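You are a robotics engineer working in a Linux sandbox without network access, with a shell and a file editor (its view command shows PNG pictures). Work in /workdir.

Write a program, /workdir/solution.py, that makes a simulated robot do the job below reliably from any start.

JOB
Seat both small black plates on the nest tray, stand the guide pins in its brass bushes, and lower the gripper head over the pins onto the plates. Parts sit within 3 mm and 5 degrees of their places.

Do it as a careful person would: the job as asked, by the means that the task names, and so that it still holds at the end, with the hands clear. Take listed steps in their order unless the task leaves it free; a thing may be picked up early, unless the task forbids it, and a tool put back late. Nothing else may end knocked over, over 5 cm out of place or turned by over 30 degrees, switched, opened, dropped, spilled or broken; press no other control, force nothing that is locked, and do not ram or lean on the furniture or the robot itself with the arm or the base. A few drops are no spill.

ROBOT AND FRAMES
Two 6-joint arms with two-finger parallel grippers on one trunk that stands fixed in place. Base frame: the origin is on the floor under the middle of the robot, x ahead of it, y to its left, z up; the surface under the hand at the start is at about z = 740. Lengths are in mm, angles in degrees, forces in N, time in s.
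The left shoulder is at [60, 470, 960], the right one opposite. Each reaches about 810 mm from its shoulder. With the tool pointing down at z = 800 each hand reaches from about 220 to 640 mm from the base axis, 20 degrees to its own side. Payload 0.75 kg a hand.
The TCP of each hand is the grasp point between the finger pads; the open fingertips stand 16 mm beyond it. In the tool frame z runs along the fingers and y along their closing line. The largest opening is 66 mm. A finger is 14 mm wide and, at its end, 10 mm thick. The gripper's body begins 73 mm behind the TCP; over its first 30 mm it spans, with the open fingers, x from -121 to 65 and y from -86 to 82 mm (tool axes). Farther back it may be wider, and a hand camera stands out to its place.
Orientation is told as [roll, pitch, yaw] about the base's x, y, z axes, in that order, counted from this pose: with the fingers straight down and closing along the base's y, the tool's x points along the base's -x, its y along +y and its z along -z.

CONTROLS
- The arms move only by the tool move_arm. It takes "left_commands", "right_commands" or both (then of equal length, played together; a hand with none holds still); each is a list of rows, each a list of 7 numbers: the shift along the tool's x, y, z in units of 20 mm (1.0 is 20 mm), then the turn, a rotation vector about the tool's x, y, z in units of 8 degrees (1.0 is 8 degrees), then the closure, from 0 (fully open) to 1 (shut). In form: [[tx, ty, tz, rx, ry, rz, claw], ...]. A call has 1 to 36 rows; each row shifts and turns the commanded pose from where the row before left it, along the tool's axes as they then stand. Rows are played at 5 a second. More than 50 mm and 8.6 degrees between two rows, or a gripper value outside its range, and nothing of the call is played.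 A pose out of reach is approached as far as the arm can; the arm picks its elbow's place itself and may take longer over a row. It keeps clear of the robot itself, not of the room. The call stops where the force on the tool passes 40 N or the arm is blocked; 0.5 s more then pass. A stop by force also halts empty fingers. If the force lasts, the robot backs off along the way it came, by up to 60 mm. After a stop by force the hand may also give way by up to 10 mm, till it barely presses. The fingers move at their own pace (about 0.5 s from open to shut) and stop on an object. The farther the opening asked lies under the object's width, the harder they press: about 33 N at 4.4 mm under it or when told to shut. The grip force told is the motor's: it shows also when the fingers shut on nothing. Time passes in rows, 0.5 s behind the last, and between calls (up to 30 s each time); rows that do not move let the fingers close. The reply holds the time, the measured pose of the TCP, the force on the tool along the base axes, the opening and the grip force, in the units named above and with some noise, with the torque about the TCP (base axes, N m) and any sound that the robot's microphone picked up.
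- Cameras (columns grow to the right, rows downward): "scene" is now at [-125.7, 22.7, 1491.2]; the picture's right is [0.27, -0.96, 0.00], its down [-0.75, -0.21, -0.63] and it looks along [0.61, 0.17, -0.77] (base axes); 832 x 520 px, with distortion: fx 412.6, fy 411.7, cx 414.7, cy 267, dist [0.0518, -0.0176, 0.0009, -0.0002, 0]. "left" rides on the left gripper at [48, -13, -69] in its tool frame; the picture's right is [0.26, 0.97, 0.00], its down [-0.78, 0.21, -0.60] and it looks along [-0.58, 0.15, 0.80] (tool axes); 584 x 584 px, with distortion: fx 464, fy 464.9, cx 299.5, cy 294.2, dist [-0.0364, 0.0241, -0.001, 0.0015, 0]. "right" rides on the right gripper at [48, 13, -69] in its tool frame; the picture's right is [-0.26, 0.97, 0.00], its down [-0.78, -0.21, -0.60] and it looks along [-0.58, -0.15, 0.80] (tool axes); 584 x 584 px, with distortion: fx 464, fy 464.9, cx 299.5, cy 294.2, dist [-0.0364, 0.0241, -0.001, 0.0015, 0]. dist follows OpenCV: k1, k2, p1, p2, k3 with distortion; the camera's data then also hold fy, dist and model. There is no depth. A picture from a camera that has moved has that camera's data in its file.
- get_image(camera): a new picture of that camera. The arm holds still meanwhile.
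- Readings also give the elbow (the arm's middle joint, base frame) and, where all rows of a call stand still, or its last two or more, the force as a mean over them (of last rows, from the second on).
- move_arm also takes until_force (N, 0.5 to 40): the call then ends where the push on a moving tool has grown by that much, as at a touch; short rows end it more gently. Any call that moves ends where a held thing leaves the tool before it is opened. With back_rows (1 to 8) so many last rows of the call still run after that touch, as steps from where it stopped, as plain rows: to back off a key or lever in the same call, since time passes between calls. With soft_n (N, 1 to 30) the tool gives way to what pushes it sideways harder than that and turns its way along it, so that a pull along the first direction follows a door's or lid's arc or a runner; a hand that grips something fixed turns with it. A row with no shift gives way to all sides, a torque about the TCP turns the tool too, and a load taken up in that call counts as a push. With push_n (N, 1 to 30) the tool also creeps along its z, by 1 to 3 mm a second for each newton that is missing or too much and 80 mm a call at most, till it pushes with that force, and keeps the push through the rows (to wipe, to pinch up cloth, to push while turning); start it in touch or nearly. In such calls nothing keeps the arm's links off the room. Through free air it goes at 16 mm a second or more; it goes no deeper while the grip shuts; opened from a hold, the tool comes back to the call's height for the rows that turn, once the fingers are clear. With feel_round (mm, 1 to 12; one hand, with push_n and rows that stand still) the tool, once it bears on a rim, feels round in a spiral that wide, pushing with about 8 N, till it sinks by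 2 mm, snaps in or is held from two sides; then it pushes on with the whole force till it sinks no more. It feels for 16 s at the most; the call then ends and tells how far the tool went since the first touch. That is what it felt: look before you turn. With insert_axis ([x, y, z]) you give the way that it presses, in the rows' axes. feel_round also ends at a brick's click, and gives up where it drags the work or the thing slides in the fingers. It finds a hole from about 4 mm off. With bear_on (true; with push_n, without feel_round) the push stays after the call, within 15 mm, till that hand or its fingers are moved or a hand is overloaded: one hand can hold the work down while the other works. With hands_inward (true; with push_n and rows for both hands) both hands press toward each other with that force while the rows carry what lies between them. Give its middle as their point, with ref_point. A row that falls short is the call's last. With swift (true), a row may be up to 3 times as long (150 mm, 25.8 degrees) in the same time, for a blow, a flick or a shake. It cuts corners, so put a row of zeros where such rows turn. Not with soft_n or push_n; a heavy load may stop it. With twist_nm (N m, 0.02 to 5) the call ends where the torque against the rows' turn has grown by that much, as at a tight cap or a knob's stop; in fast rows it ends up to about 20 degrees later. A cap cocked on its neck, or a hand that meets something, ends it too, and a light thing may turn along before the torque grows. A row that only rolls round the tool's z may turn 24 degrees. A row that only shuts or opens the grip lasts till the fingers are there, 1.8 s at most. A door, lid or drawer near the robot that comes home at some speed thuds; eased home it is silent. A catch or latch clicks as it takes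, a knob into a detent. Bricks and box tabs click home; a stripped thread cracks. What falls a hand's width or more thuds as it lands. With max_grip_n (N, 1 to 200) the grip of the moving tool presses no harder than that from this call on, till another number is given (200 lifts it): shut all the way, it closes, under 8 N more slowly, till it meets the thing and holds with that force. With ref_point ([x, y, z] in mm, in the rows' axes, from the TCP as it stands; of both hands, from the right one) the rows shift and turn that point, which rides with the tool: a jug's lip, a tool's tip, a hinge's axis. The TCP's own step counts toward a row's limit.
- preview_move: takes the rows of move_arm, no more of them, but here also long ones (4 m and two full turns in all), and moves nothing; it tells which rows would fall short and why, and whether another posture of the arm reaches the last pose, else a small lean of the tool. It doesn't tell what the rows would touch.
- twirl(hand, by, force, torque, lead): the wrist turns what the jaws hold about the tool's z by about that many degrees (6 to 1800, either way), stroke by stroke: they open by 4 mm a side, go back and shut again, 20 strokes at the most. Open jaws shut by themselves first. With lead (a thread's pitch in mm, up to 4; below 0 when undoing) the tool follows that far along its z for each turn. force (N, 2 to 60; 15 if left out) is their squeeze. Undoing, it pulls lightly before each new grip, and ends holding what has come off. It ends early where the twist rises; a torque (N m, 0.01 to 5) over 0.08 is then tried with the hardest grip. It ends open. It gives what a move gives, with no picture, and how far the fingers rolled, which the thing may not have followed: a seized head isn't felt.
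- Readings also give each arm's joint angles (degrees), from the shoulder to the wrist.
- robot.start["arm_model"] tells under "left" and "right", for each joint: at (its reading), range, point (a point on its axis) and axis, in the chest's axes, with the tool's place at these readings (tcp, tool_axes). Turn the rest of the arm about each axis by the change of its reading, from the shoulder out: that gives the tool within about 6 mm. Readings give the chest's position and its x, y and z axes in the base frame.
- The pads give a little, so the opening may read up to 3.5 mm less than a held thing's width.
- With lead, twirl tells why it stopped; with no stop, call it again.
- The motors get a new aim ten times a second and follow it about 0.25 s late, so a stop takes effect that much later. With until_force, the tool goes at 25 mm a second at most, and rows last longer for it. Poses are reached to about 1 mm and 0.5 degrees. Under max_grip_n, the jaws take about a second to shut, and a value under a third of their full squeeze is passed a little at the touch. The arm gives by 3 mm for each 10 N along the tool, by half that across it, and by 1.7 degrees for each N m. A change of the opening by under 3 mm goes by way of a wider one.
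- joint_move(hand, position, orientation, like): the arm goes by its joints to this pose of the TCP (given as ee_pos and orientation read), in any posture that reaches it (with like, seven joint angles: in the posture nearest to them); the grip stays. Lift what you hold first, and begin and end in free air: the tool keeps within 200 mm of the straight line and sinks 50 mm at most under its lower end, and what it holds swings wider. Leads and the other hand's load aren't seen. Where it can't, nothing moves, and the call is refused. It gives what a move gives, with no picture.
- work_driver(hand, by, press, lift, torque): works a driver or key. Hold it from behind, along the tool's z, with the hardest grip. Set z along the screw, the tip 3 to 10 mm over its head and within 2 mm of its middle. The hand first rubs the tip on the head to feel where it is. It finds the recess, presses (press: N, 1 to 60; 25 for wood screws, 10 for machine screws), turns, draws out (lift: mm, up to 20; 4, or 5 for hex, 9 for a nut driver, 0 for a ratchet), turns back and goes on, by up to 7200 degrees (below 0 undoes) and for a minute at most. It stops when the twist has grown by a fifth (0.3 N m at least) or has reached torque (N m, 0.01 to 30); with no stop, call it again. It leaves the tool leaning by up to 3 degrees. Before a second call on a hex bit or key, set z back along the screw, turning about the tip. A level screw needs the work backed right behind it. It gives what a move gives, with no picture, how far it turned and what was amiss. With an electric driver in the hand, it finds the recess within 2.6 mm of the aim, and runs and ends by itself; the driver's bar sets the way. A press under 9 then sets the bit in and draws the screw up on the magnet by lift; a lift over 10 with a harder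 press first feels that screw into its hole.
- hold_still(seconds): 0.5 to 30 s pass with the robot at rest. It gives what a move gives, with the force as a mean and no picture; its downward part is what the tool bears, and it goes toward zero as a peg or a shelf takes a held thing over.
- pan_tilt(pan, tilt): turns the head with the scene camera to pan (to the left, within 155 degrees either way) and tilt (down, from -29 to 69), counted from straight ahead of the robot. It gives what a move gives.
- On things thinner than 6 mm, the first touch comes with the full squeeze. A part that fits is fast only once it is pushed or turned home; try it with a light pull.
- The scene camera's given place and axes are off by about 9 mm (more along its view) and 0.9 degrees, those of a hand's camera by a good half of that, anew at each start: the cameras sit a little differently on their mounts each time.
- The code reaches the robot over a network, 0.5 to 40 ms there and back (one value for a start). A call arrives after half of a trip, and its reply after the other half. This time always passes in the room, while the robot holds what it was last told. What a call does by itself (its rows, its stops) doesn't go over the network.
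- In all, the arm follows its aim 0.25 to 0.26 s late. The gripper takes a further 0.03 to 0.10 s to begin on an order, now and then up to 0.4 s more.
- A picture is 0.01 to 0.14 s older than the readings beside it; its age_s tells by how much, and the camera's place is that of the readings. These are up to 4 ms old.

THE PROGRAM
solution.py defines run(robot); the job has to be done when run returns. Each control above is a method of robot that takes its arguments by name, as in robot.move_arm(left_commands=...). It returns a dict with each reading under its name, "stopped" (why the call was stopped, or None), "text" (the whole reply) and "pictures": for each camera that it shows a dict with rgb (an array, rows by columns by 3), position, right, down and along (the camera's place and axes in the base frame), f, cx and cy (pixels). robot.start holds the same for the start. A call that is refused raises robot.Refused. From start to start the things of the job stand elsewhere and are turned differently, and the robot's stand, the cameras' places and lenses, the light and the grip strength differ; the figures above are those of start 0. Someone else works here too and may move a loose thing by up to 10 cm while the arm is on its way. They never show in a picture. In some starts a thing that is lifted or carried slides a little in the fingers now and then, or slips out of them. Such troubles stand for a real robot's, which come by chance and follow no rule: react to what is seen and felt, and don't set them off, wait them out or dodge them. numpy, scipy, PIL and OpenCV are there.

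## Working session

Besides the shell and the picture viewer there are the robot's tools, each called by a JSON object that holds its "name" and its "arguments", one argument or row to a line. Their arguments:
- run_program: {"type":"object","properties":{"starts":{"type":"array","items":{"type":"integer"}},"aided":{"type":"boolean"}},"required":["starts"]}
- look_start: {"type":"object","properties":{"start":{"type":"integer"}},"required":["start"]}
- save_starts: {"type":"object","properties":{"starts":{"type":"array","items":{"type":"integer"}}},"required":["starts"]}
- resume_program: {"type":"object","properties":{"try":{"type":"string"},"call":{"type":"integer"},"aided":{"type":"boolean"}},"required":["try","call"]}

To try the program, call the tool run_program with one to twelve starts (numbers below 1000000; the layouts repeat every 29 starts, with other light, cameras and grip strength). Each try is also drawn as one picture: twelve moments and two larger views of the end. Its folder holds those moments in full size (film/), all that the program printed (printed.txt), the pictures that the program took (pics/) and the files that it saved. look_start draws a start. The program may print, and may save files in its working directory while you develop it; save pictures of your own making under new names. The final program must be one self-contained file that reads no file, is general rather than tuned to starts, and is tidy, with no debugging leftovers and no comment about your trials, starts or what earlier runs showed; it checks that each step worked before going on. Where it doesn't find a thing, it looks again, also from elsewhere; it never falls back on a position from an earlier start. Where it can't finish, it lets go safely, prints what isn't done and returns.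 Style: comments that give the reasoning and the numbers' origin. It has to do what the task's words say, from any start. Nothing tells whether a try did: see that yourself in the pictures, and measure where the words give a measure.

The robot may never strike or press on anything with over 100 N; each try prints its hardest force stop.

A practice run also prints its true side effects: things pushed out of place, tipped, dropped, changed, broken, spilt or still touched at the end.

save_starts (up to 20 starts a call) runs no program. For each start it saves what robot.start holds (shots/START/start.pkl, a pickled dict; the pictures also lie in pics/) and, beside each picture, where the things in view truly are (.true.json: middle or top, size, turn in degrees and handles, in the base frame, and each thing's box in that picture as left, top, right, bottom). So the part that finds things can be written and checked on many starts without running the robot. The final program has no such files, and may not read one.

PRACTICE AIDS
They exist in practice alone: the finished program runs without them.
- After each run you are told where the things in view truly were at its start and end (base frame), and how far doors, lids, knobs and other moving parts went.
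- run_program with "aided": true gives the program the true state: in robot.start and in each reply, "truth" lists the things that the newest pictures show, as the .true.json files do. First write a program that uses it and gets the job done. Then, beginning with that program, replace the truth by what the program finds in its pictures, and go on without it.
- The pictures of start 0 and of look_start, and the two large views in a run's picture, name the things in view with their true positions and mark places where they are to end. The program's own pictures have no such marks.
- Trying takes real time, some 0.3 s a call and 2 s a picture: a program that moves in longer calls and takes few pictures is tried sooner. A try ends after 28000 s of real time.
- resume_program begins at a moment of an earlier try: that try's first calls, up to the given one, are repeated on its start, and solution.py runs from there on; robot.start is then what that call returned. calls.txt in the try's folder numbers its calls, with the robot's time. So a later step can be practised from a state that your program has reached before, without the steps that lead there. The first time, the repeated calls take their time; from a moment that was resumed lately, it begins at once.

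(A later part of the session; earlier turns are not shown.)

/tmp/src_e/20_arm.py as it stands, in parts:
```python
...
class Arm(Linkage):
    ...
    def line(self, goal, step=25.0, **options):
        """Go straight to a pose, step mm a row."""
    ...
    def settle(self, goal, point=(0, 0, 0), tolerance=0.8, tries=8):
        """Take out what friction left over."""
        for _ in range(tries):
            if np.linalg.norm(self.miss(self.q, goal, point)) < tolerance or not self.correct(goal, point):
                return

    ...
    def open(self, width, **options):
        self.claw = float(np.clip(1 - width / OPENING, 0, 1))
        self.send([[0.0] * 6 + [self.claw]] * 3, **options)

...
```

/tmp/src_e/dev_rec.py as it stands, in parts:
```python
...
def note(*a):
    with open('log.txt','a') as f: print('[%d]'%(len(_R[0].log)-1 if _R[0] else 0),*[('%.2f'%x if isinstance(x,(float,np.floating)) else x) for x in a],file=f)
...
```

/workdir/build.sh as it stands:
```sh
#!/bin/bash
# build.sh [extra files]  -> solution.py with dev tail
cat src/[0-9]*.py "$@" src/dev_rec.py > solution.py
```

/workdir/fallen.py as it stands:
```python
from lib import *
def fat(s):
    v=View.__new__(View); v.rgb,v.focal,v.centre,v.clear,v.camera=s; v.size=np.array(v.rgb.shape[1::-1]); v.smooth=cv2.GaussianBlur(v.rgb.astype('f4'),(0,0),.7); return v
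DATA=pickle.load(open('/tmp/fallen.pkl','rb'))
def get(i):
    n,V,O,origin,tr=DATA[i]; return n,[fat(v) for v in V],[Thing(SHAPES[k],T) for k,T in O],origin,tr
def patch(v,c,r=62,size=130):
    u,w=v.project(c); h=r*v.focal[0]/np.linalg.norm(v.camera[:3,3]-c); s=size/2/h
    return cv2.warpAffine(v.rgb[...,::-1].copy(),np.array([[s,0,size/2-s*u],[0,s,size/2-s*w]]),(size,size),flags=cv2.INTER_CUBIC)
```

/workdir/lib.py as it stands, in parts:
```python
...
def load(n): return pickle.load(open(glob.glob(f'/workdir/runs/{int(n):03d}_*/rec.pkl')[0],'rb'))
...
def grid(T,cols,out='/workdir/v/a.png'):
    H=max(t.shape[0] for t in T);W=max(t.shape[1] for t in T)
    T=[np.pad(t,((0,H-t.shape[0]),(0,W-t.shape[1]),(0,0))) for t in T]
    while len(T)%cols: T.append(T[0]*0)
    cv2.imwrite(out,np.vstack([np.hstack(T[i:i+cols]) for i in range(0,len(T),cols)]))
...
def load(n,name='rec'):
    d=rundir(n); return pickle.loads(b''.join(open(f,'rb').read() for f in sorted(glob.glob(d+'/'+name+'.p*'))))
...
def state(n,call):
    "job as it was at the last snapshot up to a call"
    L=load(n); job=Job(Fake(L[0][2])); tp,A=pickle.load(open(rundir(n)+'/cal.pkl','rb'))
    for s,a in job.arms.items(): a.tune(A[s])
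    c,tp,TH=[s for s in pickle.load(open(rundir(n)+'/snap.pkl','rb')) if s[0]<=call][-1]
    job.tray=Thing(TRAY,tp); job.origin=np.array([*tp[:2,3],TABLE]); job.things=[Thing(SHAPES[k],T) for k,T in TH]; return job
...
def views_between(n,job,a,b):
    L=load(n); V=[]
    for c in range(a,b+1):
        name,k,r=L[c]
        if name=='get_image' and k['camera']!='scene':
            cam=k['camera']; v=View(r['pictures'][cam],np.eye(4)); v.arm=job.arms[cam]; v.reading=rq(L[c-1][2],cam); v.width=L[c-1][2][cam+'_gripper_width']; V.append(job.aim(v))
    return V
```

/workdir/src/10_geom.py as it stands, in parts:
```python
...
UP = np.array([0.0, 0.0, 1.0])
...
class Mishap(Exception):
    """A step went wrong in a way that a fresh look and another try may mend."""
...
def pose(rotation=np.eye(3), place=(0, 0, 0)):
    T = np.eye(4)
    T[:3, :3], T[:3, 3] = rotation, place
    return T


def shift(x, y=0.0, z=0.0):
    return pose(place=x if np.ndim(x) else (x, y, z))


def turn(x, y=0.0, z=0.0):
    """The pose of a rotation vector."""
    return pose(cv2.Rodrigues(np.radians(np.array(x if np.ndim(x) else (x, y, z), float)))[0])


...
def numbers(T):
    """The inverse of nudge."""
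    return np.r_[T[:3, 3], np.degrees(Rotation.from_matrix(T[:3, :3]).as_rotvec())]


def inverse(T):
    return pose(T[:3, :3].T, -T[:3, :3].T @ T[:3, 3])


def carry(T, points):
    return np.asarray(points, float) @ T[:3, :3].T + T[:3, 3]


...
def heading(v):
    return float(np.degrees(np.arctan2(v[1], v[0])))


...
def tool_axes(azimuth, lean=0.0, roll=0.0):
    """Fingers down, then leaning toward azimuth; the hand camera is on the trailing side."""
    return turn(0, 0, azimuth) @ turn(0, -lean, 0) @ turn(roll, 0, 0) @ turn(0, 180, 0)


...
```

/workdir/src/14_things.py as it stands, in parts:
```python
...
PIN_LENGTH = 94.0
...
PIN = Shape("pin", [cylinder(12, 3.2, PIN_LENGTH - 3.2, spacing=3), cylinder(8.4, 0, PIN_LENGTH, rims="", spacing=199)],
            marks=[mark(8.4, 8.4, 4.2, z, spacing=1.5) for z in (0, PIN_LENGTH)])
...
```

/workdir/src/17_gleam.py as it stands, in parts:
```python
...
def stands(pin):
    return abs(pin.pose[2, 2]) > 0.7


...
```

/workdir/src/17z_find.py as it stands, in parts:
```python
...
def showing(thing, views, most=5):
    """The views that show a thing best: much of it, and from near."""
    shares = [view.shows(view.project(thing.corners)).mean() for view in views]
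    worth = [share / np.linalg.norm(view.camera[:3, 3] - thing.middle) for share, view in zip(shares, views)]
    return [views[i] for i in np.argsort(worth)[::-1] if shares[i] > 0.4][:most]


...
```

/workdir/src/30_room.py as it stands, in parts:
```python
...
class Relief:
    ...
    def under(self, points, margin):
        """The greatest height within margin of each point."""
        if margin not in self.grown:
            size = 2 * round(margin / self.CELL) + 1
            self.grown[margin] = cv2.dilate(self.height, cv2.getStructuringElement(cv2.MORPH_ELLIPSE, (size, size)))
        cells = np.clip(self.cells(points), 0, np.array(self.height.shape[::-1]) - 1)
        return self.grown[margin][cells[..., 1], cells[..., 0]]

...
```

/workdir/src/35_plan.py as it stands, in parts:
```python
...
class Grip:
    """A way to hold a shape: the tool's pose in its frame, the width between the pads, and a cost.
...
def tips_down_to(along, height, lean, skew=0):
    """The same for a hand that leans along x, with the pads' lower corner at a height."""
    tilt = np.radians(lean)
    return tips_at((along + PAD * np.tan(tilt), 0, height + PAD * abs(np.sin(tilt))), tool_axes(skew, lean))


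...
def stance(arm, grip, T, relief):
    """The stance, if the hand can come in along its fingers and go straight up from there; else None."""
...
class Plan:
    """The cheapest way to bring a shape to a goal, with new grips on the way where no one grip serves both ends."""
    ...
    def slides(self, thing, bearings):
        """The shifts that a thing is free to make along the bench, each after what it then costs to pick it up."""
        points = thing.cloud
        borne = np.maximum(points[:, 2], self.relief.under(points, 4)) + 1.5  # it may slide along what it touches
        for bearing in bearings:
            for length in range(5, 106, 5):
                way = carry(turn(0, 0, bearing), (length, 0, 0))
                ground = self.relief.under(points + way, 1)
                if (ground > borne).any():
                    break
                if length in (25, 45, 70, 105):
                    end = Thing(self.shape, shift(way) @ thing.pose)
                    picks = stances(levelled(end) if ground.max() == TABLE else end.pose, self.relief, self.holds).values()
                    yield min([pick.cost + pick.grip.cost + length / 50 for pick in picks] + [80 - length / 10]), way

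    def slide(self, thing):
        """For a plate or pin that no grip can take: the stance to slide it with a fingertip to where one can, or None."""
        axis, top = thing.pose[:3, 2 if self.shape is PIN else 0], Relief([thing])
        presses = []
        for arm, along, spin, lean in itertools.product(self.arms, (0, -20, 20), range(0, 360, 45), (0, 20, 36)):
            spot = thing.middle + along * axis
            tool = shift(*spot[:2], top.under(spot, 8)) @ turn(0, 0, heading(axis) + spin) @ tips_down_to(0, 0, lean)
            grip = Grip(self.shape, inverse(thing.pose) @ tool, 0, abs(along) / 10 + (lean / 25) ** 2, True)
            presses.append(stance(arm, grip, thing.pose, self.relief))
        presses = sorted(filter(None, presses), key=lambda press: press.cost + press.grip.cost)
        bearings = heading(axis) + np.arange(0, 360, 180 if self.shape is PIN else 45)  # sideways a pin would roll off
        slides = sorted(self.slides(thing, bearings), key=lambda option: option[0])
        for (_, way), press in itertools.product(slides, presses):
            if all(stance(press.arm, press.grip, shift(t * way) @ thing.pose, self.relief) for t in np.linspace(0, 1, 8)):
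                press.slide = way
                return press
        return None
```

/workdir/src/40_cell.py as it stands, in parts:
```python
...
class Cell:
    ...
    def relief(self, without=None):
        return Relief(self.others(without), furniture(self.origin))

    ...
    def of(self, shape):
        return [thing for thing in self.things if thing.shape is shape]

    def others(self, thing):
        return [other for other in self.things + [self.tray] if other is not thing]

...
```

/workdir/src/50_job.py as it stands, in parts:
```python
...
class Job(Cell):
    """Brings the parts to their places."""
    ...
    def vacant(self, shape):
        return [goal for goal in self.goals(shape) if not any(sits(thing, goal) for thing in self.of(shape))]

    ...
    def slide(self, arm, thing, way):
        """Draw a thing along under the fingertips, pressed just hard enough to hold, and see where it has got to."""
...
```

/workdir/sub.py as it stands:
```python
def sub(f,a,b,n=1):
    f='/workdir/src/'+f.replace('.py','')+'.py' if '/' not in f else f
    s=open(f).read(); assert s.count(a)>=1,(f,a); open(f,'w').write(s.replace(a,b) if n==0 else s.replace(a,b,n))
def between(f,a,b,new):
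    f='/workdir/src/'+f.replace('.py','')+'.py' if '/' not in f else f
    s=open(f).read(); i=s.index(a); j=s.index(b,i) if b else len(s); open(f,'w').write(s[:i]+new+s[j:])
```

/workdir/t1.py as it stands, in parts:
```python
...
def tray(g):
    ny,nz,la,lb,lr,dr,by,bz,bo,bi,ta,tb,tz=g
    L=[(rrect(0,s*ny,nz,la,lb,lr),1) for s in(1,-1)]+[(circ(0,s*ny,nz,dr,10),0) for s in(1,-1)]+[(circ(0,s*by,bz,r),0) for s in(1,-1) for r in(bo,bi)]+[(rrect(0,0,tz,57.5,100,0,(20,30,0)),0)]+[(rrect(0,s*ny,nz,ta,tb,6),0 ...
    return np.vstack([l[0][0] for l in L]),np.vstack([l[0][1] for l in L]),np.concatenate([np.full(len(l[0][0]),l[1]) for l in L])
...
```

```bash
cd /workdir && cat src/18_hand.py; sed -n 1,16p src/14_things.py; cat > /tmp/e1.py <<'EOF'
from lib import *
job=state('54.7',478); V=views_between('54.7',job,454,487); pin=[p for p in job.of(PIN) if not stands(p)][0]
from fallen import patch
T=[patch(v,pin.middle,75,420) for v in V[:3]]
job=state('54.14',617); V=views_between('54.14',job,594,629); pin=[p for p in job.of(PIN) if not stands(p)][0]
T+=[patch(v,pin.middle,95,420) for v in showing(pin,V,3)]
grid(T,3)
EOF
PYTHONPATH=.:$PYTHONPATH python /tmp/e1.py
```

```text
# ---------------------------------------------------------------- the hand, in the tool frame

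OPENING = 66.0
FINGERTIP = 16.0
PAD = 7.5  # half a pad's width, from touching the bench with the hand leaning either way
THICKNESS = 10.0  # of a finger's end, from the task


def finger_section(z, width, side):
    """A finger's corners at one z. It is a wedge, measured in the hand cameras' pictures."""
    back = FINGERTIP - max(z, -40.0)
    return [(x, side * (width / 2 + y), z) for x in (-1.4 - 0.36 * back, 8.4 + 0.22 * back)
            for y in (0.0, 1.9 + 0.45 * back)]


def fingers(width):
    """The two fingers, with the edges that stand out against the bench in the hand's own pictures."""
    solids, edges = [], []
    for side in (1, -1):
        solids.append(Solid([c for z in (FINGERTIP, -40, -73) for c in finger_section(z, width, side)]))
        y, z = width / 2 - 0.15, FINGERTIP - 0.4
        edges += [segment((8.4, side * y, z), (-1.4, side * y, z), 10),
                  segment((-1.4, side * y, z), (-12.2, side * (y + 3), z - 30), 25),
                  segment((8.4, side * (y + 1.9), z), (12.2, side * (y + 10.9), z - 20), 20)]
    return Shape("fingers", solids, edges), Shape("fingers' edges", [Solid(np.eye(4)[:, :3])], edges)


@functools.lru_cache
def finger_points(width):
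    """Points all over both fingers, on their pads, and on the lobes at their roots."""
    sections = np.array([finger_section(z, width, side) for side in (1, -1) for z in (16, 13, 10, *range(6, -73, -6))])
    lobes = [lattice((34, side * width / 2, -62), (34, side * (width / 2 + 26), -38), 13) for side in (1, -1)]
    pads = [lattice((-PAD, side * width / 2, 4), (PAD, side * (width / 2 + THICKNESS), FINGERTIP), 5) for side in (1, -1)]
    return np.vstack([(sections + np.roll(sections, k, 1)).reshape(-1, 3) / 2 for k in range(3)] + lobes + pads)


# Within the spans that the task gives: the rail, the bracket on one side of it, the camera
# on the other, and the wrist behind them.
HAND_BOXES = [((-26, -86, -112), (26, 86, -73)), ((-121, -32, -150), (-26, 32, -95)),
              ((26, -28, -92), (67, 28, -58)), ((-40, -40, -235), (40, 40, -112))]
HAND_POINTS = np.vstack([lattice(low, high, 18) for low, high in HAND_BOXES])


def camera_mount(side):
    """The hand camera, as given in the task."""
    s = 1 if side == "left" else -1
    axes = [[0.256 * s, -0.7758, -0.5768], [0.9667, 0.2055 * s, 0.1527 * s], [0.0, -0.5966, 0.8025]]
    return pose(Rotation.from_matrix(axes).as_matrix(), (48, -13 * s, -69))


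# ---------------------------------------------------------------- the things of the job

# Their sizes are measured in pictures from several sides. Each stands on its z = 0.
NEST_Y, BUSH_Y, BUSH_TOP = 32.0, 84.0, 34.0
TRAY = Shape(
    "tray",
    [Prism(114.5, 199.2, 0, 0, 13.5, rims="top", spacing=8)]
    + [Prism(89, 43.5, 5, 13.5, 28, y=y, rims="", spacing=99) for y in (-NEST_Y, NEST_Y)]
    + [Prism(85, 38.8, 4, 28, 31.3, y=y, rims="top") for y in (-NEST_Y, NEST_Y)]
    + [cylinder(20.2, 13.5, BUSH_TOP, y=y, rims="top", spacing=3) for y in (-BUSH_Y, BUSH_Y)],
    marks=[mark(5.8, 5.8, 2.9, 31.3, y=y) for y in (-NEST_Y, NEST_Y)]
    + [mark(13.6, 13.6, 6.8, BUSH_TOP, y=y) for y in (-BUSH_Y, BUSH_Y)],
    lines=[mark(75, 29, 3.5, 31.3, y=y) for y in (-NEST_Y, NEST_Y)])
```

View /workdir/v/a.png

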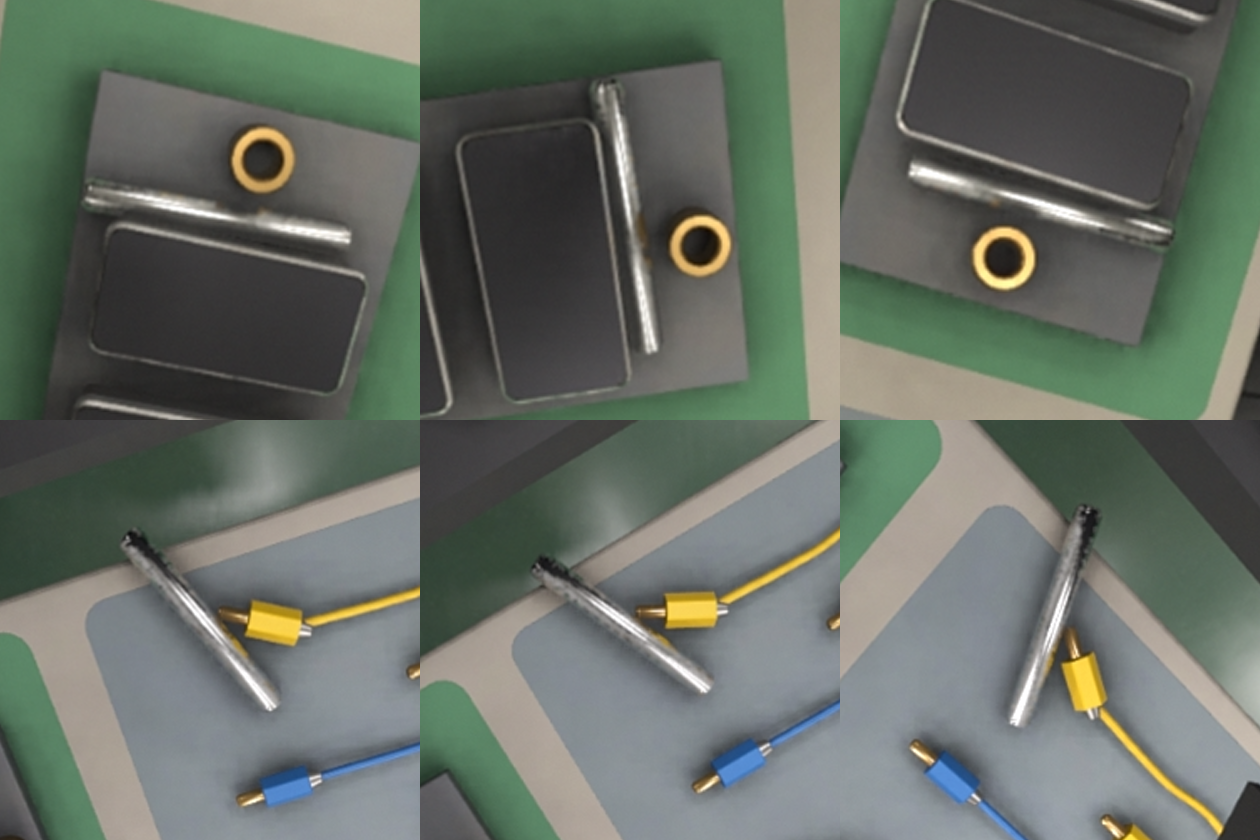

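```bash
cd /workdir && cat > /tmp/e.py <<'EOF'
from sub import sub
sub('35_plan','''        for arm, along, spin, lean in itertools.product(self.arms, (0, -20, 20), range(0, 360, 45), (0, 20, 36)):
            spot = thing.middle + along * axis
            tool = shift(*spot[:2], top.under(spot, 8)) @ turn(0, 0, heading(axis) + spin) @ tips_down_to(0, 0, lean)
            grip = Grip(self.shape, inverse(thing.pose) @ tool, 0, abs(along) / 10 + (lean / 25) ** 2, True)
            presses.append(stance(arm, grip, thing.pose, self.relief))
''','''        # Off the middle line, a fingertip gets at a pin that lies between a plate and a bush.
        for along, aside, spin, lean in itertools.product((0, -20, 20, -32, 32), (0, -4, 4), range(0, 360, 45), (0, 20, 36)):
            spot = thing.middle + along * axis + aside * np.cross(UP, axis)
            tool = shift(*spot[:2], top.under(spot, 8)) @ turn(0, 0, heading(axis) + spin) @ tips_down_to(0, 0, lean)
            grip = Grip(self.shape, inverse(thing.pose) @ tool, 0, abs(along) / 10 + abs(aside) / 2 + (lean / 25) ** 2, True)
            presses += [stance(arm, grip, thing.pose, self.relief) for arm in self.arms]
''')
EOF
PYTHONPATH=.:$PYTHONPATH python /tmp/e.py; cat > /tmp/e1.py <<'EOF'
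from lib import *
import time
for n,c in (('54.7',453),('54.7',501),('54.7',524),('52.3',174),('52.3',196),('54.22',332)):
    job=state(n,c); pin=[p for p in job.of(PIN) if not stands(p)][0]; t=time.time()
    plan=Plan(PIN,job.vacant(PIN)[0],job.arms.values(),job.others(pin),job.origin)
    print(n,c,carry(inverse(job.tray.pose),pin.middle),(inverse(job.tray.pose)@pin.pose)[:3,2],[(round(a,1),w.round()) for a,w in plan.slides(pin,heading(pin.pose[:3,2])+np.array([0,180]))])
    p=plan.slide(pin)
    if p: print('   ->',p.arm.side,p.slide,p.cost,p.grip.cost,carry(inverse(job.tray.pose)@p.pose@p.grip.pose,(0,0,16)),numbers(p.pose@p.grip.pose@inverse(tool_axes(0)))[3:],time.time()-t)
EOF
PYTHONPATH=.:$PYTHONPATH python /tmp/e1.py
```

```text
54.7 453 [-8.76 62.04 19.5 ] [1.   0.03 0.  ] [(77.5, array([-25.,  -1.,   0.])), (75.5, array([-45.,  -1.,   0.]))]
   -> left [-24.99  -0.8    0.  ] 3.5021749114255516 4.0 [-28.87  65.44  25.44] [  0.    -0.   -88.18] 3.1946024894714355
54.7 501 [-11.47  62.19  19.5 ] [1.   0.04 0.  ] [(77.5, array([-25.,  -1.,   0.])), (np.float64(10.6), array([-45.,  -2.,   0.]))]
   -> left [-44.96  -1.88   0.  ] 3.5 2.0 [-11.63  66.19  25.41] [  0.    0.  -87.6] 2.627795934677124
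54.7 524 [-11.71  62.16  19.5 ] [1.   0.03 0.  ] [(77.5, array([-25.,  -1.,   0.])), (np.float64(10.6), array([-45.,  -2.,   0.]))]
   -> left [-44.97  -1.6    0.  ] 3.5 2.0 [-11.85  66.16  25.37] [ -0.     0.   -87.96] 2.864250898361206
52.3 174 [-4.52 67.07 19.5 ] [ 1.    0.03 -0.  ] []
52.3 196 [-4.91 64.09 19.5 ] [ 1.    0.01 -0.  ] [(77.5, array([25.,  0.,  0.])), (75.5, array([45.,  0.,  0.])), (np.float64(6.6), array([70.,  0.,  0.])), (np.float64(7.4), array([105.,   0.,   0.])), (77.5, array([-25.,  -0.,   0.])), (np.float64(12.5), array([-45.,  -0.,   0.])), (np.float64(8.4), array([-70.,  -0.,   0.])), (np.float64(10.8), array([-105.,   -0.,    0.]))]
   -> left [70.   0.2  0. ] 0.5 3.8400000000000003 [27.06 67.14 27.92] [ 15.72 -15.68  89.16] 6.258756399154663
54.22 332 [ 28.94 -64.37  19.5 ] [-1.    0.03  0.  ] [(77.5, array([-25.,   1.,   0.])), (75.5, array([-45.,   2.,   0.])), (np.float64(9.1), array([25., -1.,  0.]))]
   -> left [24.98 -0.98  0.  ] 0.5 2.64 [ 28.72 -71.09  28.03] [-16.09 -15.47 -91.22] 2.6525652408599854
```

```bash
cd /workdir && cat > /tmp/e.py <<'EOF'
from sub import sub
sub('35_plan','''        points = thing.cloud
        borne = np.maximum(points[:, 2], self.relief.under(points, 4)) + 1.5  # it may slide along what it touches
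''','''        points = thing.cloud
        if self.shape is PIN:  # it rolls aside from what it brushes, so only the line that it lies on counts
            points = carry(thing.pose, np.outer(np.linspace(0, PIN_LENGTH, 24), UP)) - 6 * UP
        borne = np.maximum(points[:, 2], self.relief.under(points, 4)) + 1.5  # it may slide along what it touches
        front = min(self.origin[0] - 95, points[:, 0].min())  # the bench's edge
''')
sub('35_plan','''                if (ground > borne).any():
''','''                if (ground > borne).any() or points[:, 0].min() + way[0] < front:
''')
EOF
PYTHONPATH=.:$PYTHONPATH python /tmp/e.py; PYTHONPATH=.:$PYTHONPATH python /tmp/e1.py
```

```text
54.7 453 [-8.76 62.04 19.5 ] [1.   0.03 0.  ] [(77.5, array([25.,  1.,  0.])), (75.5, array([45.,  1.,  0.])), (np.float64(8.6), array([70.,  2.,  0.])), (77.5, array([-25.,  -1.,   0.]))]
   -> left [69.96  2.23  0.  ] 0.5 5.2 [23.11 67.01 25.48] [  0.    -0.   -88.18] 4.254829168319702
54.7 501 [-11.47  62.19  19.5 ] [1.   0.04 0.  ] [(77.5, array([25.,  1.,  0.])), (75.5, array([45.,  2.,  0.])), (np.float64(9.0), array([70.,  3.,  0.])), (77.5, array([-25.,  -1.,   0.]))]
   -> left [69.94  2.93  0.  ] 0.5 5.2 [20.34 67.48 25.34] [  0.    0.  -87.6] 4.238477468490601
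54.7 524 [-11.71  62.16  19.5 ] [1.   0.03 0.  ] [(77.5, array([25.,  1.,  0.])), (75.5, array([45.,  2.,  0.])), (np.float64(9.0), array([70.,  2.,  0.])), (77.5, array([-25.,  -1.,   0.]))]
   -> left [69.96  2.5   0.  ] 0.5 5.2 [20.14 67.25 25.37] [ -0.     0.   -87.96] 4.124271869659424
52.3 174 [-4.52 67.07 19.5 ] [ 1.    0.03 -0.  ] [(77.5, array([25.,  1.,  0.])), (75.5, array([45.,  1.,  0.])), (np.float64(6.0), array([70.,  1.,  0.])), (np.float64(7.4), array([105.,   2.,   0.])), (77.5, array([-25.,  -1.,   0.]))]
   -> left [69.98  1.47  0.  ] 0.0 3.8400000000000003 [27.39 70.7  27.87] [ 15.9  -15.57  90.19] 4.033063173294067
52.3 196 [-4.91 64.09 19.5 ] [ 1.    0.01 -0.  ] [(77.5, array([25.,  0.,  0.])), (75.5, array([45.,  0.,  0.])), (np.float64(6.6), array([70.,  0.,  0.])), (np.float64(7.4), array([105.,   0.,   0.])), (77.5, array([-25.,  -0.,   0.]))]
   -> left [70.   0.2  0. ] 0.5 3.8400000000000003 [27.06 67.14 27.92] [ 15.72 -15.68  89.16] 4.432916879653931
54.22 332 [ 28.94 -64.37  19.5 ] [-1.    0.03  0.  ] [(77.5, array([-25.,   1.,   0.])), (75.5, array([-45.,   2.,   0.])), (73.0, array([-70.,   3.,   0.])), (np.float64(9.1), array([25., -1.,  0.]))]
   -> left [24.98 -0.98  0.  ] 0.5 2.64 [ 28.72 -71.09  28.03] [-16.09 -15.47 -91.22] 3.575427770614624
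```

```bash
cd /workdir && ./build.sh && sed -n '450,456p' runs/054_start7/calls.txt | cut -c1-150
```

```text
450 1108.7 s move_arm
451 1110.9 s move_arm
452 1111.9 s hold_still
453 1112.0 s get_image
454 1117.3 s move_arm
455 1121.1 s move_arm
456 1125.9 s move_arm
```

{"name": "resume_program", "arguments": {
  "try": "054_start7",
  "call": 218,
  "aided": true
}}

```text
start 7: the program ran to its end; ended at 442 s after 0 calls; force stops 0; side effects: none; picture: runs/055_start7/film.png
truly, at the start (base frame, mm): small black plate middle [536.0, -135.0, 753.0], turned -110.0 degrees; guide pin middle [314.0, -122.0, 792.0], turned -85.0 degrees; small black plate middle [379.0, -230.0, 752.0], turned -166.0 degrees; guide pin middle [364.0, -118.0, 792.0], turned -85.0 degrees; gripper head middle [465.0, 115.0, 785.0], turned -81.0 degrees; nest tray middle [315.0, 40.0, 757.0], turned -90.0 degrees; case middle [387.0, -325.0, 748.0], turned -121.0 degrees; red plug middle [392.0, 251.0, 746.0], turned -90.0 degrees; parking stand middle [555.0, 45.0, 761.0], turned -90.0 degrees; blue plug middle [324.0, 251.0, 746.0], turned -90.0 degrees; brown mailer left inner wall middle [353.0, -439.0, 741.0], turned to -0.0 degrees (shut 90.0, open 0.0); brown mailer left wall top middle [353.0, -470.0, 741.0], turned to -0.0 degrees (shut 90.0, open 0.0); yellow plug middle [256.0, 251.0, 746.0], turned -90.0 degrees; brown mailer left back ear middle [426.0, -515.0, 741.0], turned to 0.0 degrees (shut 90.0, open 0.0); brown mailer left lid wing middle [500.0, -522.0, 741.0], turned to 0.0 degrees (shut 90.0, open 0.0); ribbed rest middle [467.0, -90.0, 748.0], turned -91.0 degrees
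truly, at the end (base frame, mm): small black plate middle [318.0, 8.0, 774.0], turned 90.0 degrees; guide pin middle [421.0, 109.0, 746.0], turned 144.0 degrees; small black plate middle [312.0, 72.0, 774.0], turned 90.0 degrees; guide pin middle [364.0, -118.0, 792.0], turned -86.0 degrees; gripper head middle [466.0, 115.0, 785.0], turned -82.0 degrees; nest tray middle [315.0, 40.0, 757.0], turned -90.0 degrees; brown mailer left outer wall middle [353.0, -502.0, 741.0], turned to -0.0 degrees (shut 90.0, open 0.0); brown mailer left front ear middle [280.0, -515.0, 741.0], turned to -0.0 degrees (shut 90.0, open 0.0); blue plug middle [324.0, 251.0, 746.0], turned -90.0 degrees; brown mailer left wall top middle [353.0, -470.0, 741.0], turned to -0.0 degrees (shut 90.0, open 0.0); red plug middle [392.0, 251.0, 746.0], turned -90.0 degrees; brown mailer left inner wall middle [353.0, -439.0, 741.0], turned to -0.0 degrees (shut 90.0, open 0.0); brown mailer middle [353.0, -615.0, 741.0], turned -90.0 degrees; brown mailer left back ear middle [426.0, -515.0, 741.0], turned to 0.0 degrees (shut 90.0, open 0.0); brown mailer front wall middle [279.0, -615.0, 741.0], turned to 0.0 degrees (shut 90.0, open 0.0); yellow plug middle [256.0, 251.0, 746.0], turned -90.0 degrees
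truly, parts that move: brown mailer left inner wall turns from 90 (shut) to 0 (open) degrees: -0 at the start, -0 to -0 on the way, -0 at the end; brown mailer left wall top turns from 90 (shut) to 0 (open) degrees: -0 at the start, -0 to -0 on the way, -0 at the end; brown mailer left back ear turns from 90 (shut) to 0 (open) degrees: 0 at the start, 0 to 0 on the way, 0 at the end; brown mailer left lid wing turns from 90 (shut) to 0 (open) degrees: 0 at the start, 0 to 0 on the way, 0 at the end; brown mailer left outer wall turns from 90 (shut) to 0 (open) degrees: -0 at the start, -0 to -0 on the way, -0 at the end; brown mailer left front ear turns from 90 (shut) to 0 (open) degrees: -0 at the start, -0 to -0 on the way, -0 at the end; brown mailer front wall turns from 90 (shut) to 0 (open) degrees: 0 at the start, 0 to 0 on the way, 0 at the end; brown mailer back wall turns from 90 (shut) to 0 (open) degrees: -0 at the start, -0 to -0 on the way, -0 at the end
CRASH reply[self.side + "_joint angles"], float), 2)
                                      ~~~~~^^^^^^^^^^^^^^^^^^^^^^^^^^^^^
KeyError: 'left_joint angles'

calls 1 pics 0 cpu 8
```

```bash
cd /workdir && cat > exp_gap.py <<'EOF'


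# ---- DEV: topple the second pin into the gap between plate and bush
_gauge=Job.gauge; _n=[0]
def gauge(self,arm,goal):
    _n[0]+=1
    r=np.random.default_rng(int(abs(self.robot.start['left_ee_pos'][0])*10))
    if _n[0]==r.integers(1,3):
        side=np.sign(carry(inverse(self.tray.pose),goal[:3,3])[1]); way=r.choice([-1,1])
        foot=carry(arm.tool@arm.load.pose,(0,0,0)); want=carry(self.tray.pose,(-way*r.uniform(38,50),side*65,17))
        T=shift(want)@turn(self.tray.pose[:3,1]*way*13)@shift(-foot)@arm.tool
        arm.line(shift(40*UP)@T,step=10); arm.line(T,step=10); arm.settle(T,tries=3); note('DROP',carry(arm.tool,arm.load.middle))
        arm.open(17); arm.line(T@shift(0,0,-80),step=10); arm.open(0); raise Mishap('dropped')
    return _gauge(self,arm,goal)
Job.gauge=gauge
EOF
./build.sh exp_gap.py
```

```text
(no output)
```

{"name": "run_program", "arguments": {
  "starts": [7,14,16,25],
  "aided": true
}}

```text
start 7: the program ran to its end; ended at 1308 s after 520 calls; force stops 0; side effects: none; picture: runs/056_start7/film.png
truly, at the start (base frame, mm): small black plate middle [536.0, -135.0, 753.0], turned -110.0 degrees; guide pin middle [314.0, -122.0, 792.0], turned -85.0 degrees; small black plate middle [379.0, -230.0, 752.0], turned -166.0 degrees; guide pin middle [364.0, -118.0, 792.0], turned -85.0 degrees; gripper head middle [465.0, 115.0, 785.0], turned -81.0 degrees; nest tray middle [315.0, 40.0, 757.0], turned -90.0 degrees; case middle [387.0, -325.0, 748.0], turned -121.0 degrees; red plug middle [392.0, 251.0, 746.0], turned -90.0 degrees; parking stand middle [555.0, 45.0, 761.0], turned -90.0 degrees; blue plug middle [324.0, 251.0, 746.0], turned -90.0 degrees; brown mailer left inner wall middle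 [353.0, -439.0, 741.0], turned to -0.0 degrees (shut 90.0, open 0.0); brown mailer left wall top middle [353.0, -470.0, 741.0], turned to -0.0 degrees (shut 90.0, open 0.0); yellow plug middle [256.0, 251.0, 746.0], turned -90.0 degrees; brown mailer left back ear middle [426.0, -515.0, 741.0], turned to 0.0 degrees (shut 90.0, open 0.0); brown mailer left lid wing middle [500.0, -522.0, 741.0], turned to 0.0 degrees (shut 90.0, open 0.0); ribbed rest middle [467.0, -90.0, 748.0], turned -91.0 degrees
truly, at the end (base frame, mm): small black plate middle [315.0, 72.0, 772.0], turned -90.0 degrees; guide pin middle [315.0, 124.0, 801.0], turned 48.0 degrees; small black plate middle [315.0, 8.0, 772.0], turned -90.0 degrees; guide pin middle [315.0, -44.0, 801.0], turned -90.0 degrees; gripper head middle [315.0, 39.0, 821.0], turned 90.0 degrees; brown mailer left outer wall middle [353.0, -502.0, 741.0], turned to -0.0 degrees (shut 90.0, open 0.0); brown mailer left front ear middle [280.0, -515.0, 741.0], turned to -0.0 degrees (shut 90.0, open 0.0); brown mailer left wall top middle [353.0, -470.0, 741.0], turned to -0.0 degrees (shut 90.0, open 0.0); brown mailer left inner wall middle [353.0, -439.0, 741.0], turned to -0.0 degrees (shut 90.0, open 0.0); brown mailer left back ear middle [426.0, -515.0, 741.0], turned to 0.0 degrees (shut 90.0, open 0.0); brown mailer middle [353.0, -615.0, 741.0], turned -90.0 degrees; brown mailer front wall middle [279.0, -615.0, 741.0], turned to 0.0 degrees (shut 90.0, open 0.0); brown mailer back wall middle [428.0, -615.0, 741.0], turned to -0.0 degrees (shut 90.0, open 0.0); blue plug middle [358.0, 341.0, 746.0], turned -90.0 degrees; brown mailer left lid wing middle [500.0, -522.0, 741.0], turned to 0.0 degrees (shut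 90.0, open 0.0); yellow plug middle [290.0, 341.0, 746.0], turned -90.0 degrees
truly, parts that move: brown mailer left inner wall turns from 90 (shut) to 0 (open) degrees: -0 at the start, -0 to -0 on the way, -0 at the end; brown mailer left wall top turns from 90 (shut) to 0 (open) degrees: -0 at the start, -0 to -0 on the way, -0 at the end; brown mailer left back ear turns from 90 (shut) to 0 (open) degrees: 0 at the start, 0 to 0 on the way, 0 at the end; brown mailer left lid wing turns from 90 (shut) to 0 (open) degrees: 0 at the start, 0 to 0 on the way, 0 at the end; brown mailer left outer wall turns from 90 (shut) to 0 (open) degrees: -0 at the start, -0 to -0 on the way, -0 at the end; brown mailer left front ear turns from 90 (shut) to 0 (open) degrees: -0 at the start, -0 to -0 on the way, -0 at the end; brown mailer front wall turns from 90 (shut) to 0 (open) degrees: 0 at the start, 0 to 0 on the way, 0 at the end; brown mailer back wall turns from 90 (shut) to 0 (open) degrees: -0 at the start, -0 to -0 on the way, -0 at the end
Trouble: the fingers didn't get hold of the plate.
Trouble: dropped.
The plates are seated, the pins stand in the bushes, and the head rests on the plates.
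calls 521 pics 108 cpu 604

start 14: the program ran to its end; ended at 1019 s after 412 calls; force stops 1, the hardest at 40 N; side effects: none; picture: runs/056_start14/film.png
truly, at the start (base frame, mm): small black plate middle [458.0, -34.0, 752.0], turned 147.0 degrees; guide pin middle [300.0, 71.0, 792.0], turned -81.0 degrees; small black plate middle [471.0, 295.0, 744.0], turned 32.0 degrees; guide pin middle [349.0, 79.0, 792.0], turned -81.0 degrees; gripper head middle [665.0, 212.0, 785.0], turned -73.0 degrees; pin block middle [324.0, 75.0, 752.0], turned -81.0 degrees; case middle [429.0, -124.0, 748.0], turned -67.0 degrees; ribbed rest middle [455.0, 115.0, 748.0], turned -90.0 degrees; case middle [542.0, -84.0, 748.0], turned -72.0 degrees; brown mailer left inner wall middle [353.0, -239.0, 741.0], turned to -0.0 degrees (shut 90.0, open 0.0); nest tray middle [315.0, 240.0, 757.0], turned -90.0 degrees; brown mailer left wall top middle [353.0, -270.0, 741.0], turned to -0.0 degrees (shut 90.0, open 0.0); blue plug middle [324.0, 451.0, 746.0], turned -90.0 degrees; yellow plug middle [256.0, 451.0, 746.0], turned -90.0 degrees; red plug middle [392.0, 451.0, 746.0], turned -90.0 degrees; brown mailer left outer wall middle [353.0, -302.0, 741.0], turned to -0.0 degrees (shut 90.0, open 0.0)
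truly, at the end (base frame, mm): small black plate middle [319.0, 206.0, 772.0], turned -88.0 degrees; guide pin middle [316.0, 322.0, 801.0], turned -59.0 degrees; small black plate middle [317.0, 270.0, 772.0], turned -88.0 degrees; guide pin middle [320.0, 154.0, 801.0], turned 159.0 degrees; gripper head middle [318.0, 238.0, 821.0], turned 92.0 degrees; blue plug middle [358.0, 541.0, 746.0], turned -90.0 degrees; brown mailer right outer wall middle [353.0, -528.0, 741.0], turned to -0.0 degrees (shut 90.0, open 0.0); yellow plug middle [290.0, 541.0, 746.0], turned -90.0 degrees; blue plug middle [324.0, 451.0, 746.0], turned -90.0 degrees; brown mailer right wall top middle [353.0, -560.0, 741.0], turned to -0.0 degrees (shut 90.0, open 0.0); brown mailer right front ear middle [280.0, -515.0, 741.0], turned to -0.0 degrees (shut 90.0, open 0.0); red plug middle [392.0, 451.0, 746.0], turned -90.0 degrees; brown mailer right inner wall middle [353.0, -591.0, 741.0], turned to -0.0 degrees (shut 90.0, open 0.0); red plug middle [426.0, 541.0, 746.0], turned -90.0 degrees; yellow plug middle [256.0, 451.0, 746.0], turned -90.0 degrees; brown mailer right back ear middle [426.0, -515.0, 741.0], turned to 0.0 degrees (shut 90.0, open 0.0)
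truly, parts that move: brown mailer left inner wall turns from 90 (shut) to 0 (open) degrees: -0 at the start, -0 to -0 on the way, -0 at the end; brown mailer left wall top turns from 90 (shut) to 0 (open) degrees: -0 at the start, -0 to -0 on the way, -0 at the end; brown mailer left outer wall turns from 90 (shut) to 0 (open) degrees: -0 at the start, -0 to -0 on the way, -0 at the end; brown mailer right outer wall turns from 90 (shut) to 0 (open) degrees: -0 at the start, -0 to -0 on the way, -0 at the end; brown mailer right wall top turns from 90 (shut) to 0 (open) degrees: -0 at the start, -0 to -0 on the way, -0 at the end; brown mailer right front ear turns from 90 (shut) to 0 (open) degrees: -0 at the start, -0 to -0 on the way, -0 at the end; brown mailer right inner wall turns from 90 (shut) to 0 (open) degrees: -0 at the start, -0 to -0 on the way, -0 at the end; brown mailer right back ear turns from 90 (shut) to 0 (open) degrees: 0 at the start, 0 to 0 on the way, 0 at the end
Trouble: dropped.
Trouble: no hand can bring the pin to its place.
The plates are seated, the pins stand in the bushes, and the head rests on the plates.
calls 413 pics 86 cpu 367

start 16: the program ran to its end; ended at 1094 s after 491 calls; force stops 0; side effects: none; picture: runs/056_start16/film.png
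truly, at the start (base frame, mm): small black plate middle [587.0, -108.0, 744.0], turned 9.0 degrees; guide pin middle [318.0, -58.0, 792.0], turned -104.0 degrees; small black plate middle [334.0, -225.0, 752.0], turned -151.0 degrees; guide pin middle [367.0, -70.0, 792.0], turned -104.0 degrees; gripper head middle [532.0, 171.0, 789.0], turned -31.0 degrees; pin block middle [342.0, -64.0, 752.0], turned -104.0 degrees; case middle [307.0, -300.0, 748.0], turned -90.0 degrees; nest tray middle [365.0, 90.0, 757.0], turned -90.0 degrees; case middle [490.0, -255.0, 748.0], turned -92.0 degrees; ribbed rest middle [505.0, -35.0, 748.0], turned -90.0 degrees; brown mailer left inner wall middle [403.0, -389.0, 741.0], turned to -0.0 degrees (shut 90.0, open 0.0); yellow plug middle [306.0, 301.0, 746.0], turned -90.0 degrees; blue plug middle [374.0, 301.0, 746.0], turned -90.0 degrees; brown mailer left wall top middle [403.0, -420.0, 741.0], turned to -0.0 degrees (shut 90.0, open 0.0); red plug middle [442.0, 301.0, 746.0], turned -90.0 degrees; parking stand middle [572.0, 130.0, 761.0], turned -87.0 degrees
truly, at the end (base frame, mm): small black plate middle [363.0, 124.0, 772.0], turned 90.0 degrees; guide pin middle [364.0, 176.0, 801.0], turned -95.0 degrees; small black plate middle [364.0, 60.0, 772.0], turned 90.0 degrees; guide pin middle [363.0, 8.0, 801.0], turned -60.0 degrees; gripper head middle [363.0, 92.0, 821.0], turned 90.0 degrees; brown mailer front wall middle [329.0, -565.0, 741.0], turned to 0.0 degrees (shut 90.0, open 0.0); brown mailer left front ear middle [330.0, -465.0, 741.0], turned to -0.0 degrees (shut 90.0, open 0.0); brown mailer middle [403.0, -565.0, 741.0], turned -90.0 degrees; brown mailer left outer wall middle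 [403.0, -452.0, 741.0], turned to -0.0 degrees (shut 90.0, open 0.0); yellow plug middle [340.0, 391.0, 746.0], turned -90.0 degrees; brown mailer left wall top middle [403.0, -420.0, 741.0], turned to -0.0 degrees (shut 90.0, open 0.0); blue plug middle [408.0, 391.0, 746.0], turned -90.0 degrees; brown mailer right front ear middle [330.0, -665.0, 741.0], turned to -0.0 degrees (shut 90.0, open 0.0); brown mailer left inner wall middle [403.0, -389.0, 741.0], turned to -0.0 degrees (shut 90.0, open 0.0); brown mailer back wall middle [478.0, -565.0, 741.0], turned to -0.0 degrees (shut 90.0, open 0.0); brown mailer left back ear middle [476.0, -465.0, 741.0], turned to 0.0 degrees (shut 90.0, open 0.0)
truly, parts that move: brown mailer left inner wall turns from 90 (shut) to 0 (open) degrees: -0 at the start, -0 to -0 on the way, -0 at the end; brown mailer left wall top turns from 90 (shut) to 0 (open) degrees: -0 at the start, -0 to -0 on the way, -0 at the end; brown mailer front wall turns from 90 (shut) to 0 (open) degrees: 0 at the start, 0 to 0 on the way, 0 at the end; brown mailer left front ear turns from 90 (shut) to 0 (open) degrees: -0 at the start, -0 to -0 on the way, -0 at the end; brown mailer left outer wall turns from 90 (shut) to 0 (open) degrees: -0 at the start, -0 to -0 on the way, -0 at the end; brown mailer right front ear turns from 90 (shut) to 0 (open) degrees: -0 at the start, -0 to -0 on the way, -0 at the end; brown mailer back wall turns from 90 (shut) to 0 (open) degrees: -0 at the start, -0 to -0 on the way, -0 at the end; brown mailer left back ear turns from 90 (shut) to 0 (open) degrees: 0 at the start, 0 to 0 on the way, 0 at the end
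Trouble: the plate couldn't be brought to its place as it was held.
Trouble: the fingers didn't get hold of the plate.
Trouble: dropped.
The plates are seated, the pins stand in the bushes, and the head rests on the plates.
calls 492 pics 84 cpu 364

start 25: the program ran to its end; ended at 967 s after 415 calls; force stops 0; side effects: none; picture: runs/056_start25/film.png
truly, at the start (base frame, mm): small black plate middle [452.0, 58.0, 760.0], turned -89.0 degrees; guide pin middle [317.0, -12.0, 792.0], turned -88.0 degrees; small black plate middle [545.0, -56.0, 744.0], turned 16.0 degrees; guide pin middle [367.0, -10.0, 792.0], turned -88.0 degrees; gripper head middle [396.0, -110.0, 785.0], turned 5.0 degrees; nest tray middle [315.0, 140.0, 757.0], turned -90.0 degrees; case middle [320.0, -205.0, 748.0], turned -87.0 degrees; red plug middle [392.0, 351.0, 746.0], turned -90.0 degrees; blue plug middle [324.0, 351.0, 746.0], turned -90.0 degrees; case middle [440.0, -205.0, 748.0], turned -92.0 degrees; parking stand middle [555.0, 145.0, 761.0], turned -90.0 degrees; pin block middle [342.0, -11.0, 752.0], turned -88.0 degrees; ribbed rest middle [452.0, 18.0, 748.0], turned -89.0 degrees; yellow plug middle [256.0, 351.0, 746.0], turned -90.0 degrees; brown mailer left inner wall middle [353.0, -339.0, 741.0], turned to -0.0 degrees (shut 90.0, open 0.0); brown mailer left wall top middle [353.0, -370.0, 741.0], turned to -0.0 degrees (shut 90.0, open 0.0)
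truly, at the end (base frame, mm): small black plate middle [315.0, 172.0, 772.0], turned -90.0 degrees; guide pin middle [314.0, 225.0, 801.0], turned 100.0 degrees; small black plate middle [315.0, 108.0, 772.0], turned -90.0 degrees; guide pin middle [315.0, 57.0, 801.0], turned -48.0 degrees; gripper head middle [314.0, 142.0, 821.0], turned 90.0 degrees; brown mailer middle [353.0, -515.0, 741.0], turned -90.0 degrees; brown mailer front wall middle [279.0, -515.0, 741.0], turned to 0.0 degrees (shut 90.0, open 0.0); blue plug middle [358.0, 441.0, 746.0], turned -90.0 degrees; yellow plug middle [290.0, 441.0, 746.0], turned -90.0 degrees; brown mailer back wall middle [428.0, -515.0, 741.0], turned to -0.0 degrees (shut 90.0, open 0.0); red plug middle [426.0, 441.0, 746.0], turned -90.0 degrees; brown mailer right front ear middle [280.0, -615.0, 741.0], turned to -0.0 degrees (shut 90.0, open 0.0); brown mailer right outer wall middle [353.0, -628.0, 741.0], turned to -0.0 degrees (shut 90.0, open 0.0); brown mailer left front ear middle [280.0, -415.0, 741.0], turned to -0.0 degrees (shut 90.0, open 0.0); brown mailer left outer wall middle [353.0, -402.0, 741.0], turned to -0.0 degrees (shut 90.0, open 0.0); brown mailer right back ear middle [426.0, -615.0, 741.0], turned to 0.0 degrees (shut 90.0, open 0.0)
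truly, parts that move: brown mailer left inner wall turns from 90 (shut) to 0 (open) degrees: -0 at the start, -0 to -0 on the way, -0 at the end; brown mailer left wall top turns from 90 (shut) to 0 (open) degrees: -0 at the start, -0 to -0 on the way, -0 at the end; brown mailer front wall turns from 90 (shut) to 0 (open) degrees: 0 at the start, 0 to 0 on the way, 0 at the end; brown mailer back wall turns from 90 (shut) to 0 (open) degrees: -0 at the start, -0 to -0 on the way, -0 at the end; brown mailer right front ear turns from 90 (shut) to 0 (open) degrees: -0 at the start, -0 to -0 on the way, -0 at the end; brown mailer right outer wall turns from 90 (shut) to 0 (open) degrees: -0 at the start, -0 to -0 on the way, -0 at the end; brown mailer left front ear turns from 90 (shut) to 0 (open) degrees: -0 at the start, -0 to -0 on the way, -0 at the end; brown mailer left outer wall turns from 90 (shut) to 0 (open) degrees: -0 at the start, -0 to -0 on the way, -0 at the end
Trouble: the plate slipped out of the fingers.
Trouble: dropped.
Trouble: the head is no longer where it was.
The plates are seated, the pins stand in the bushes, and the head rests on the plates.
calls 416 pics 77 cpu 285
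```

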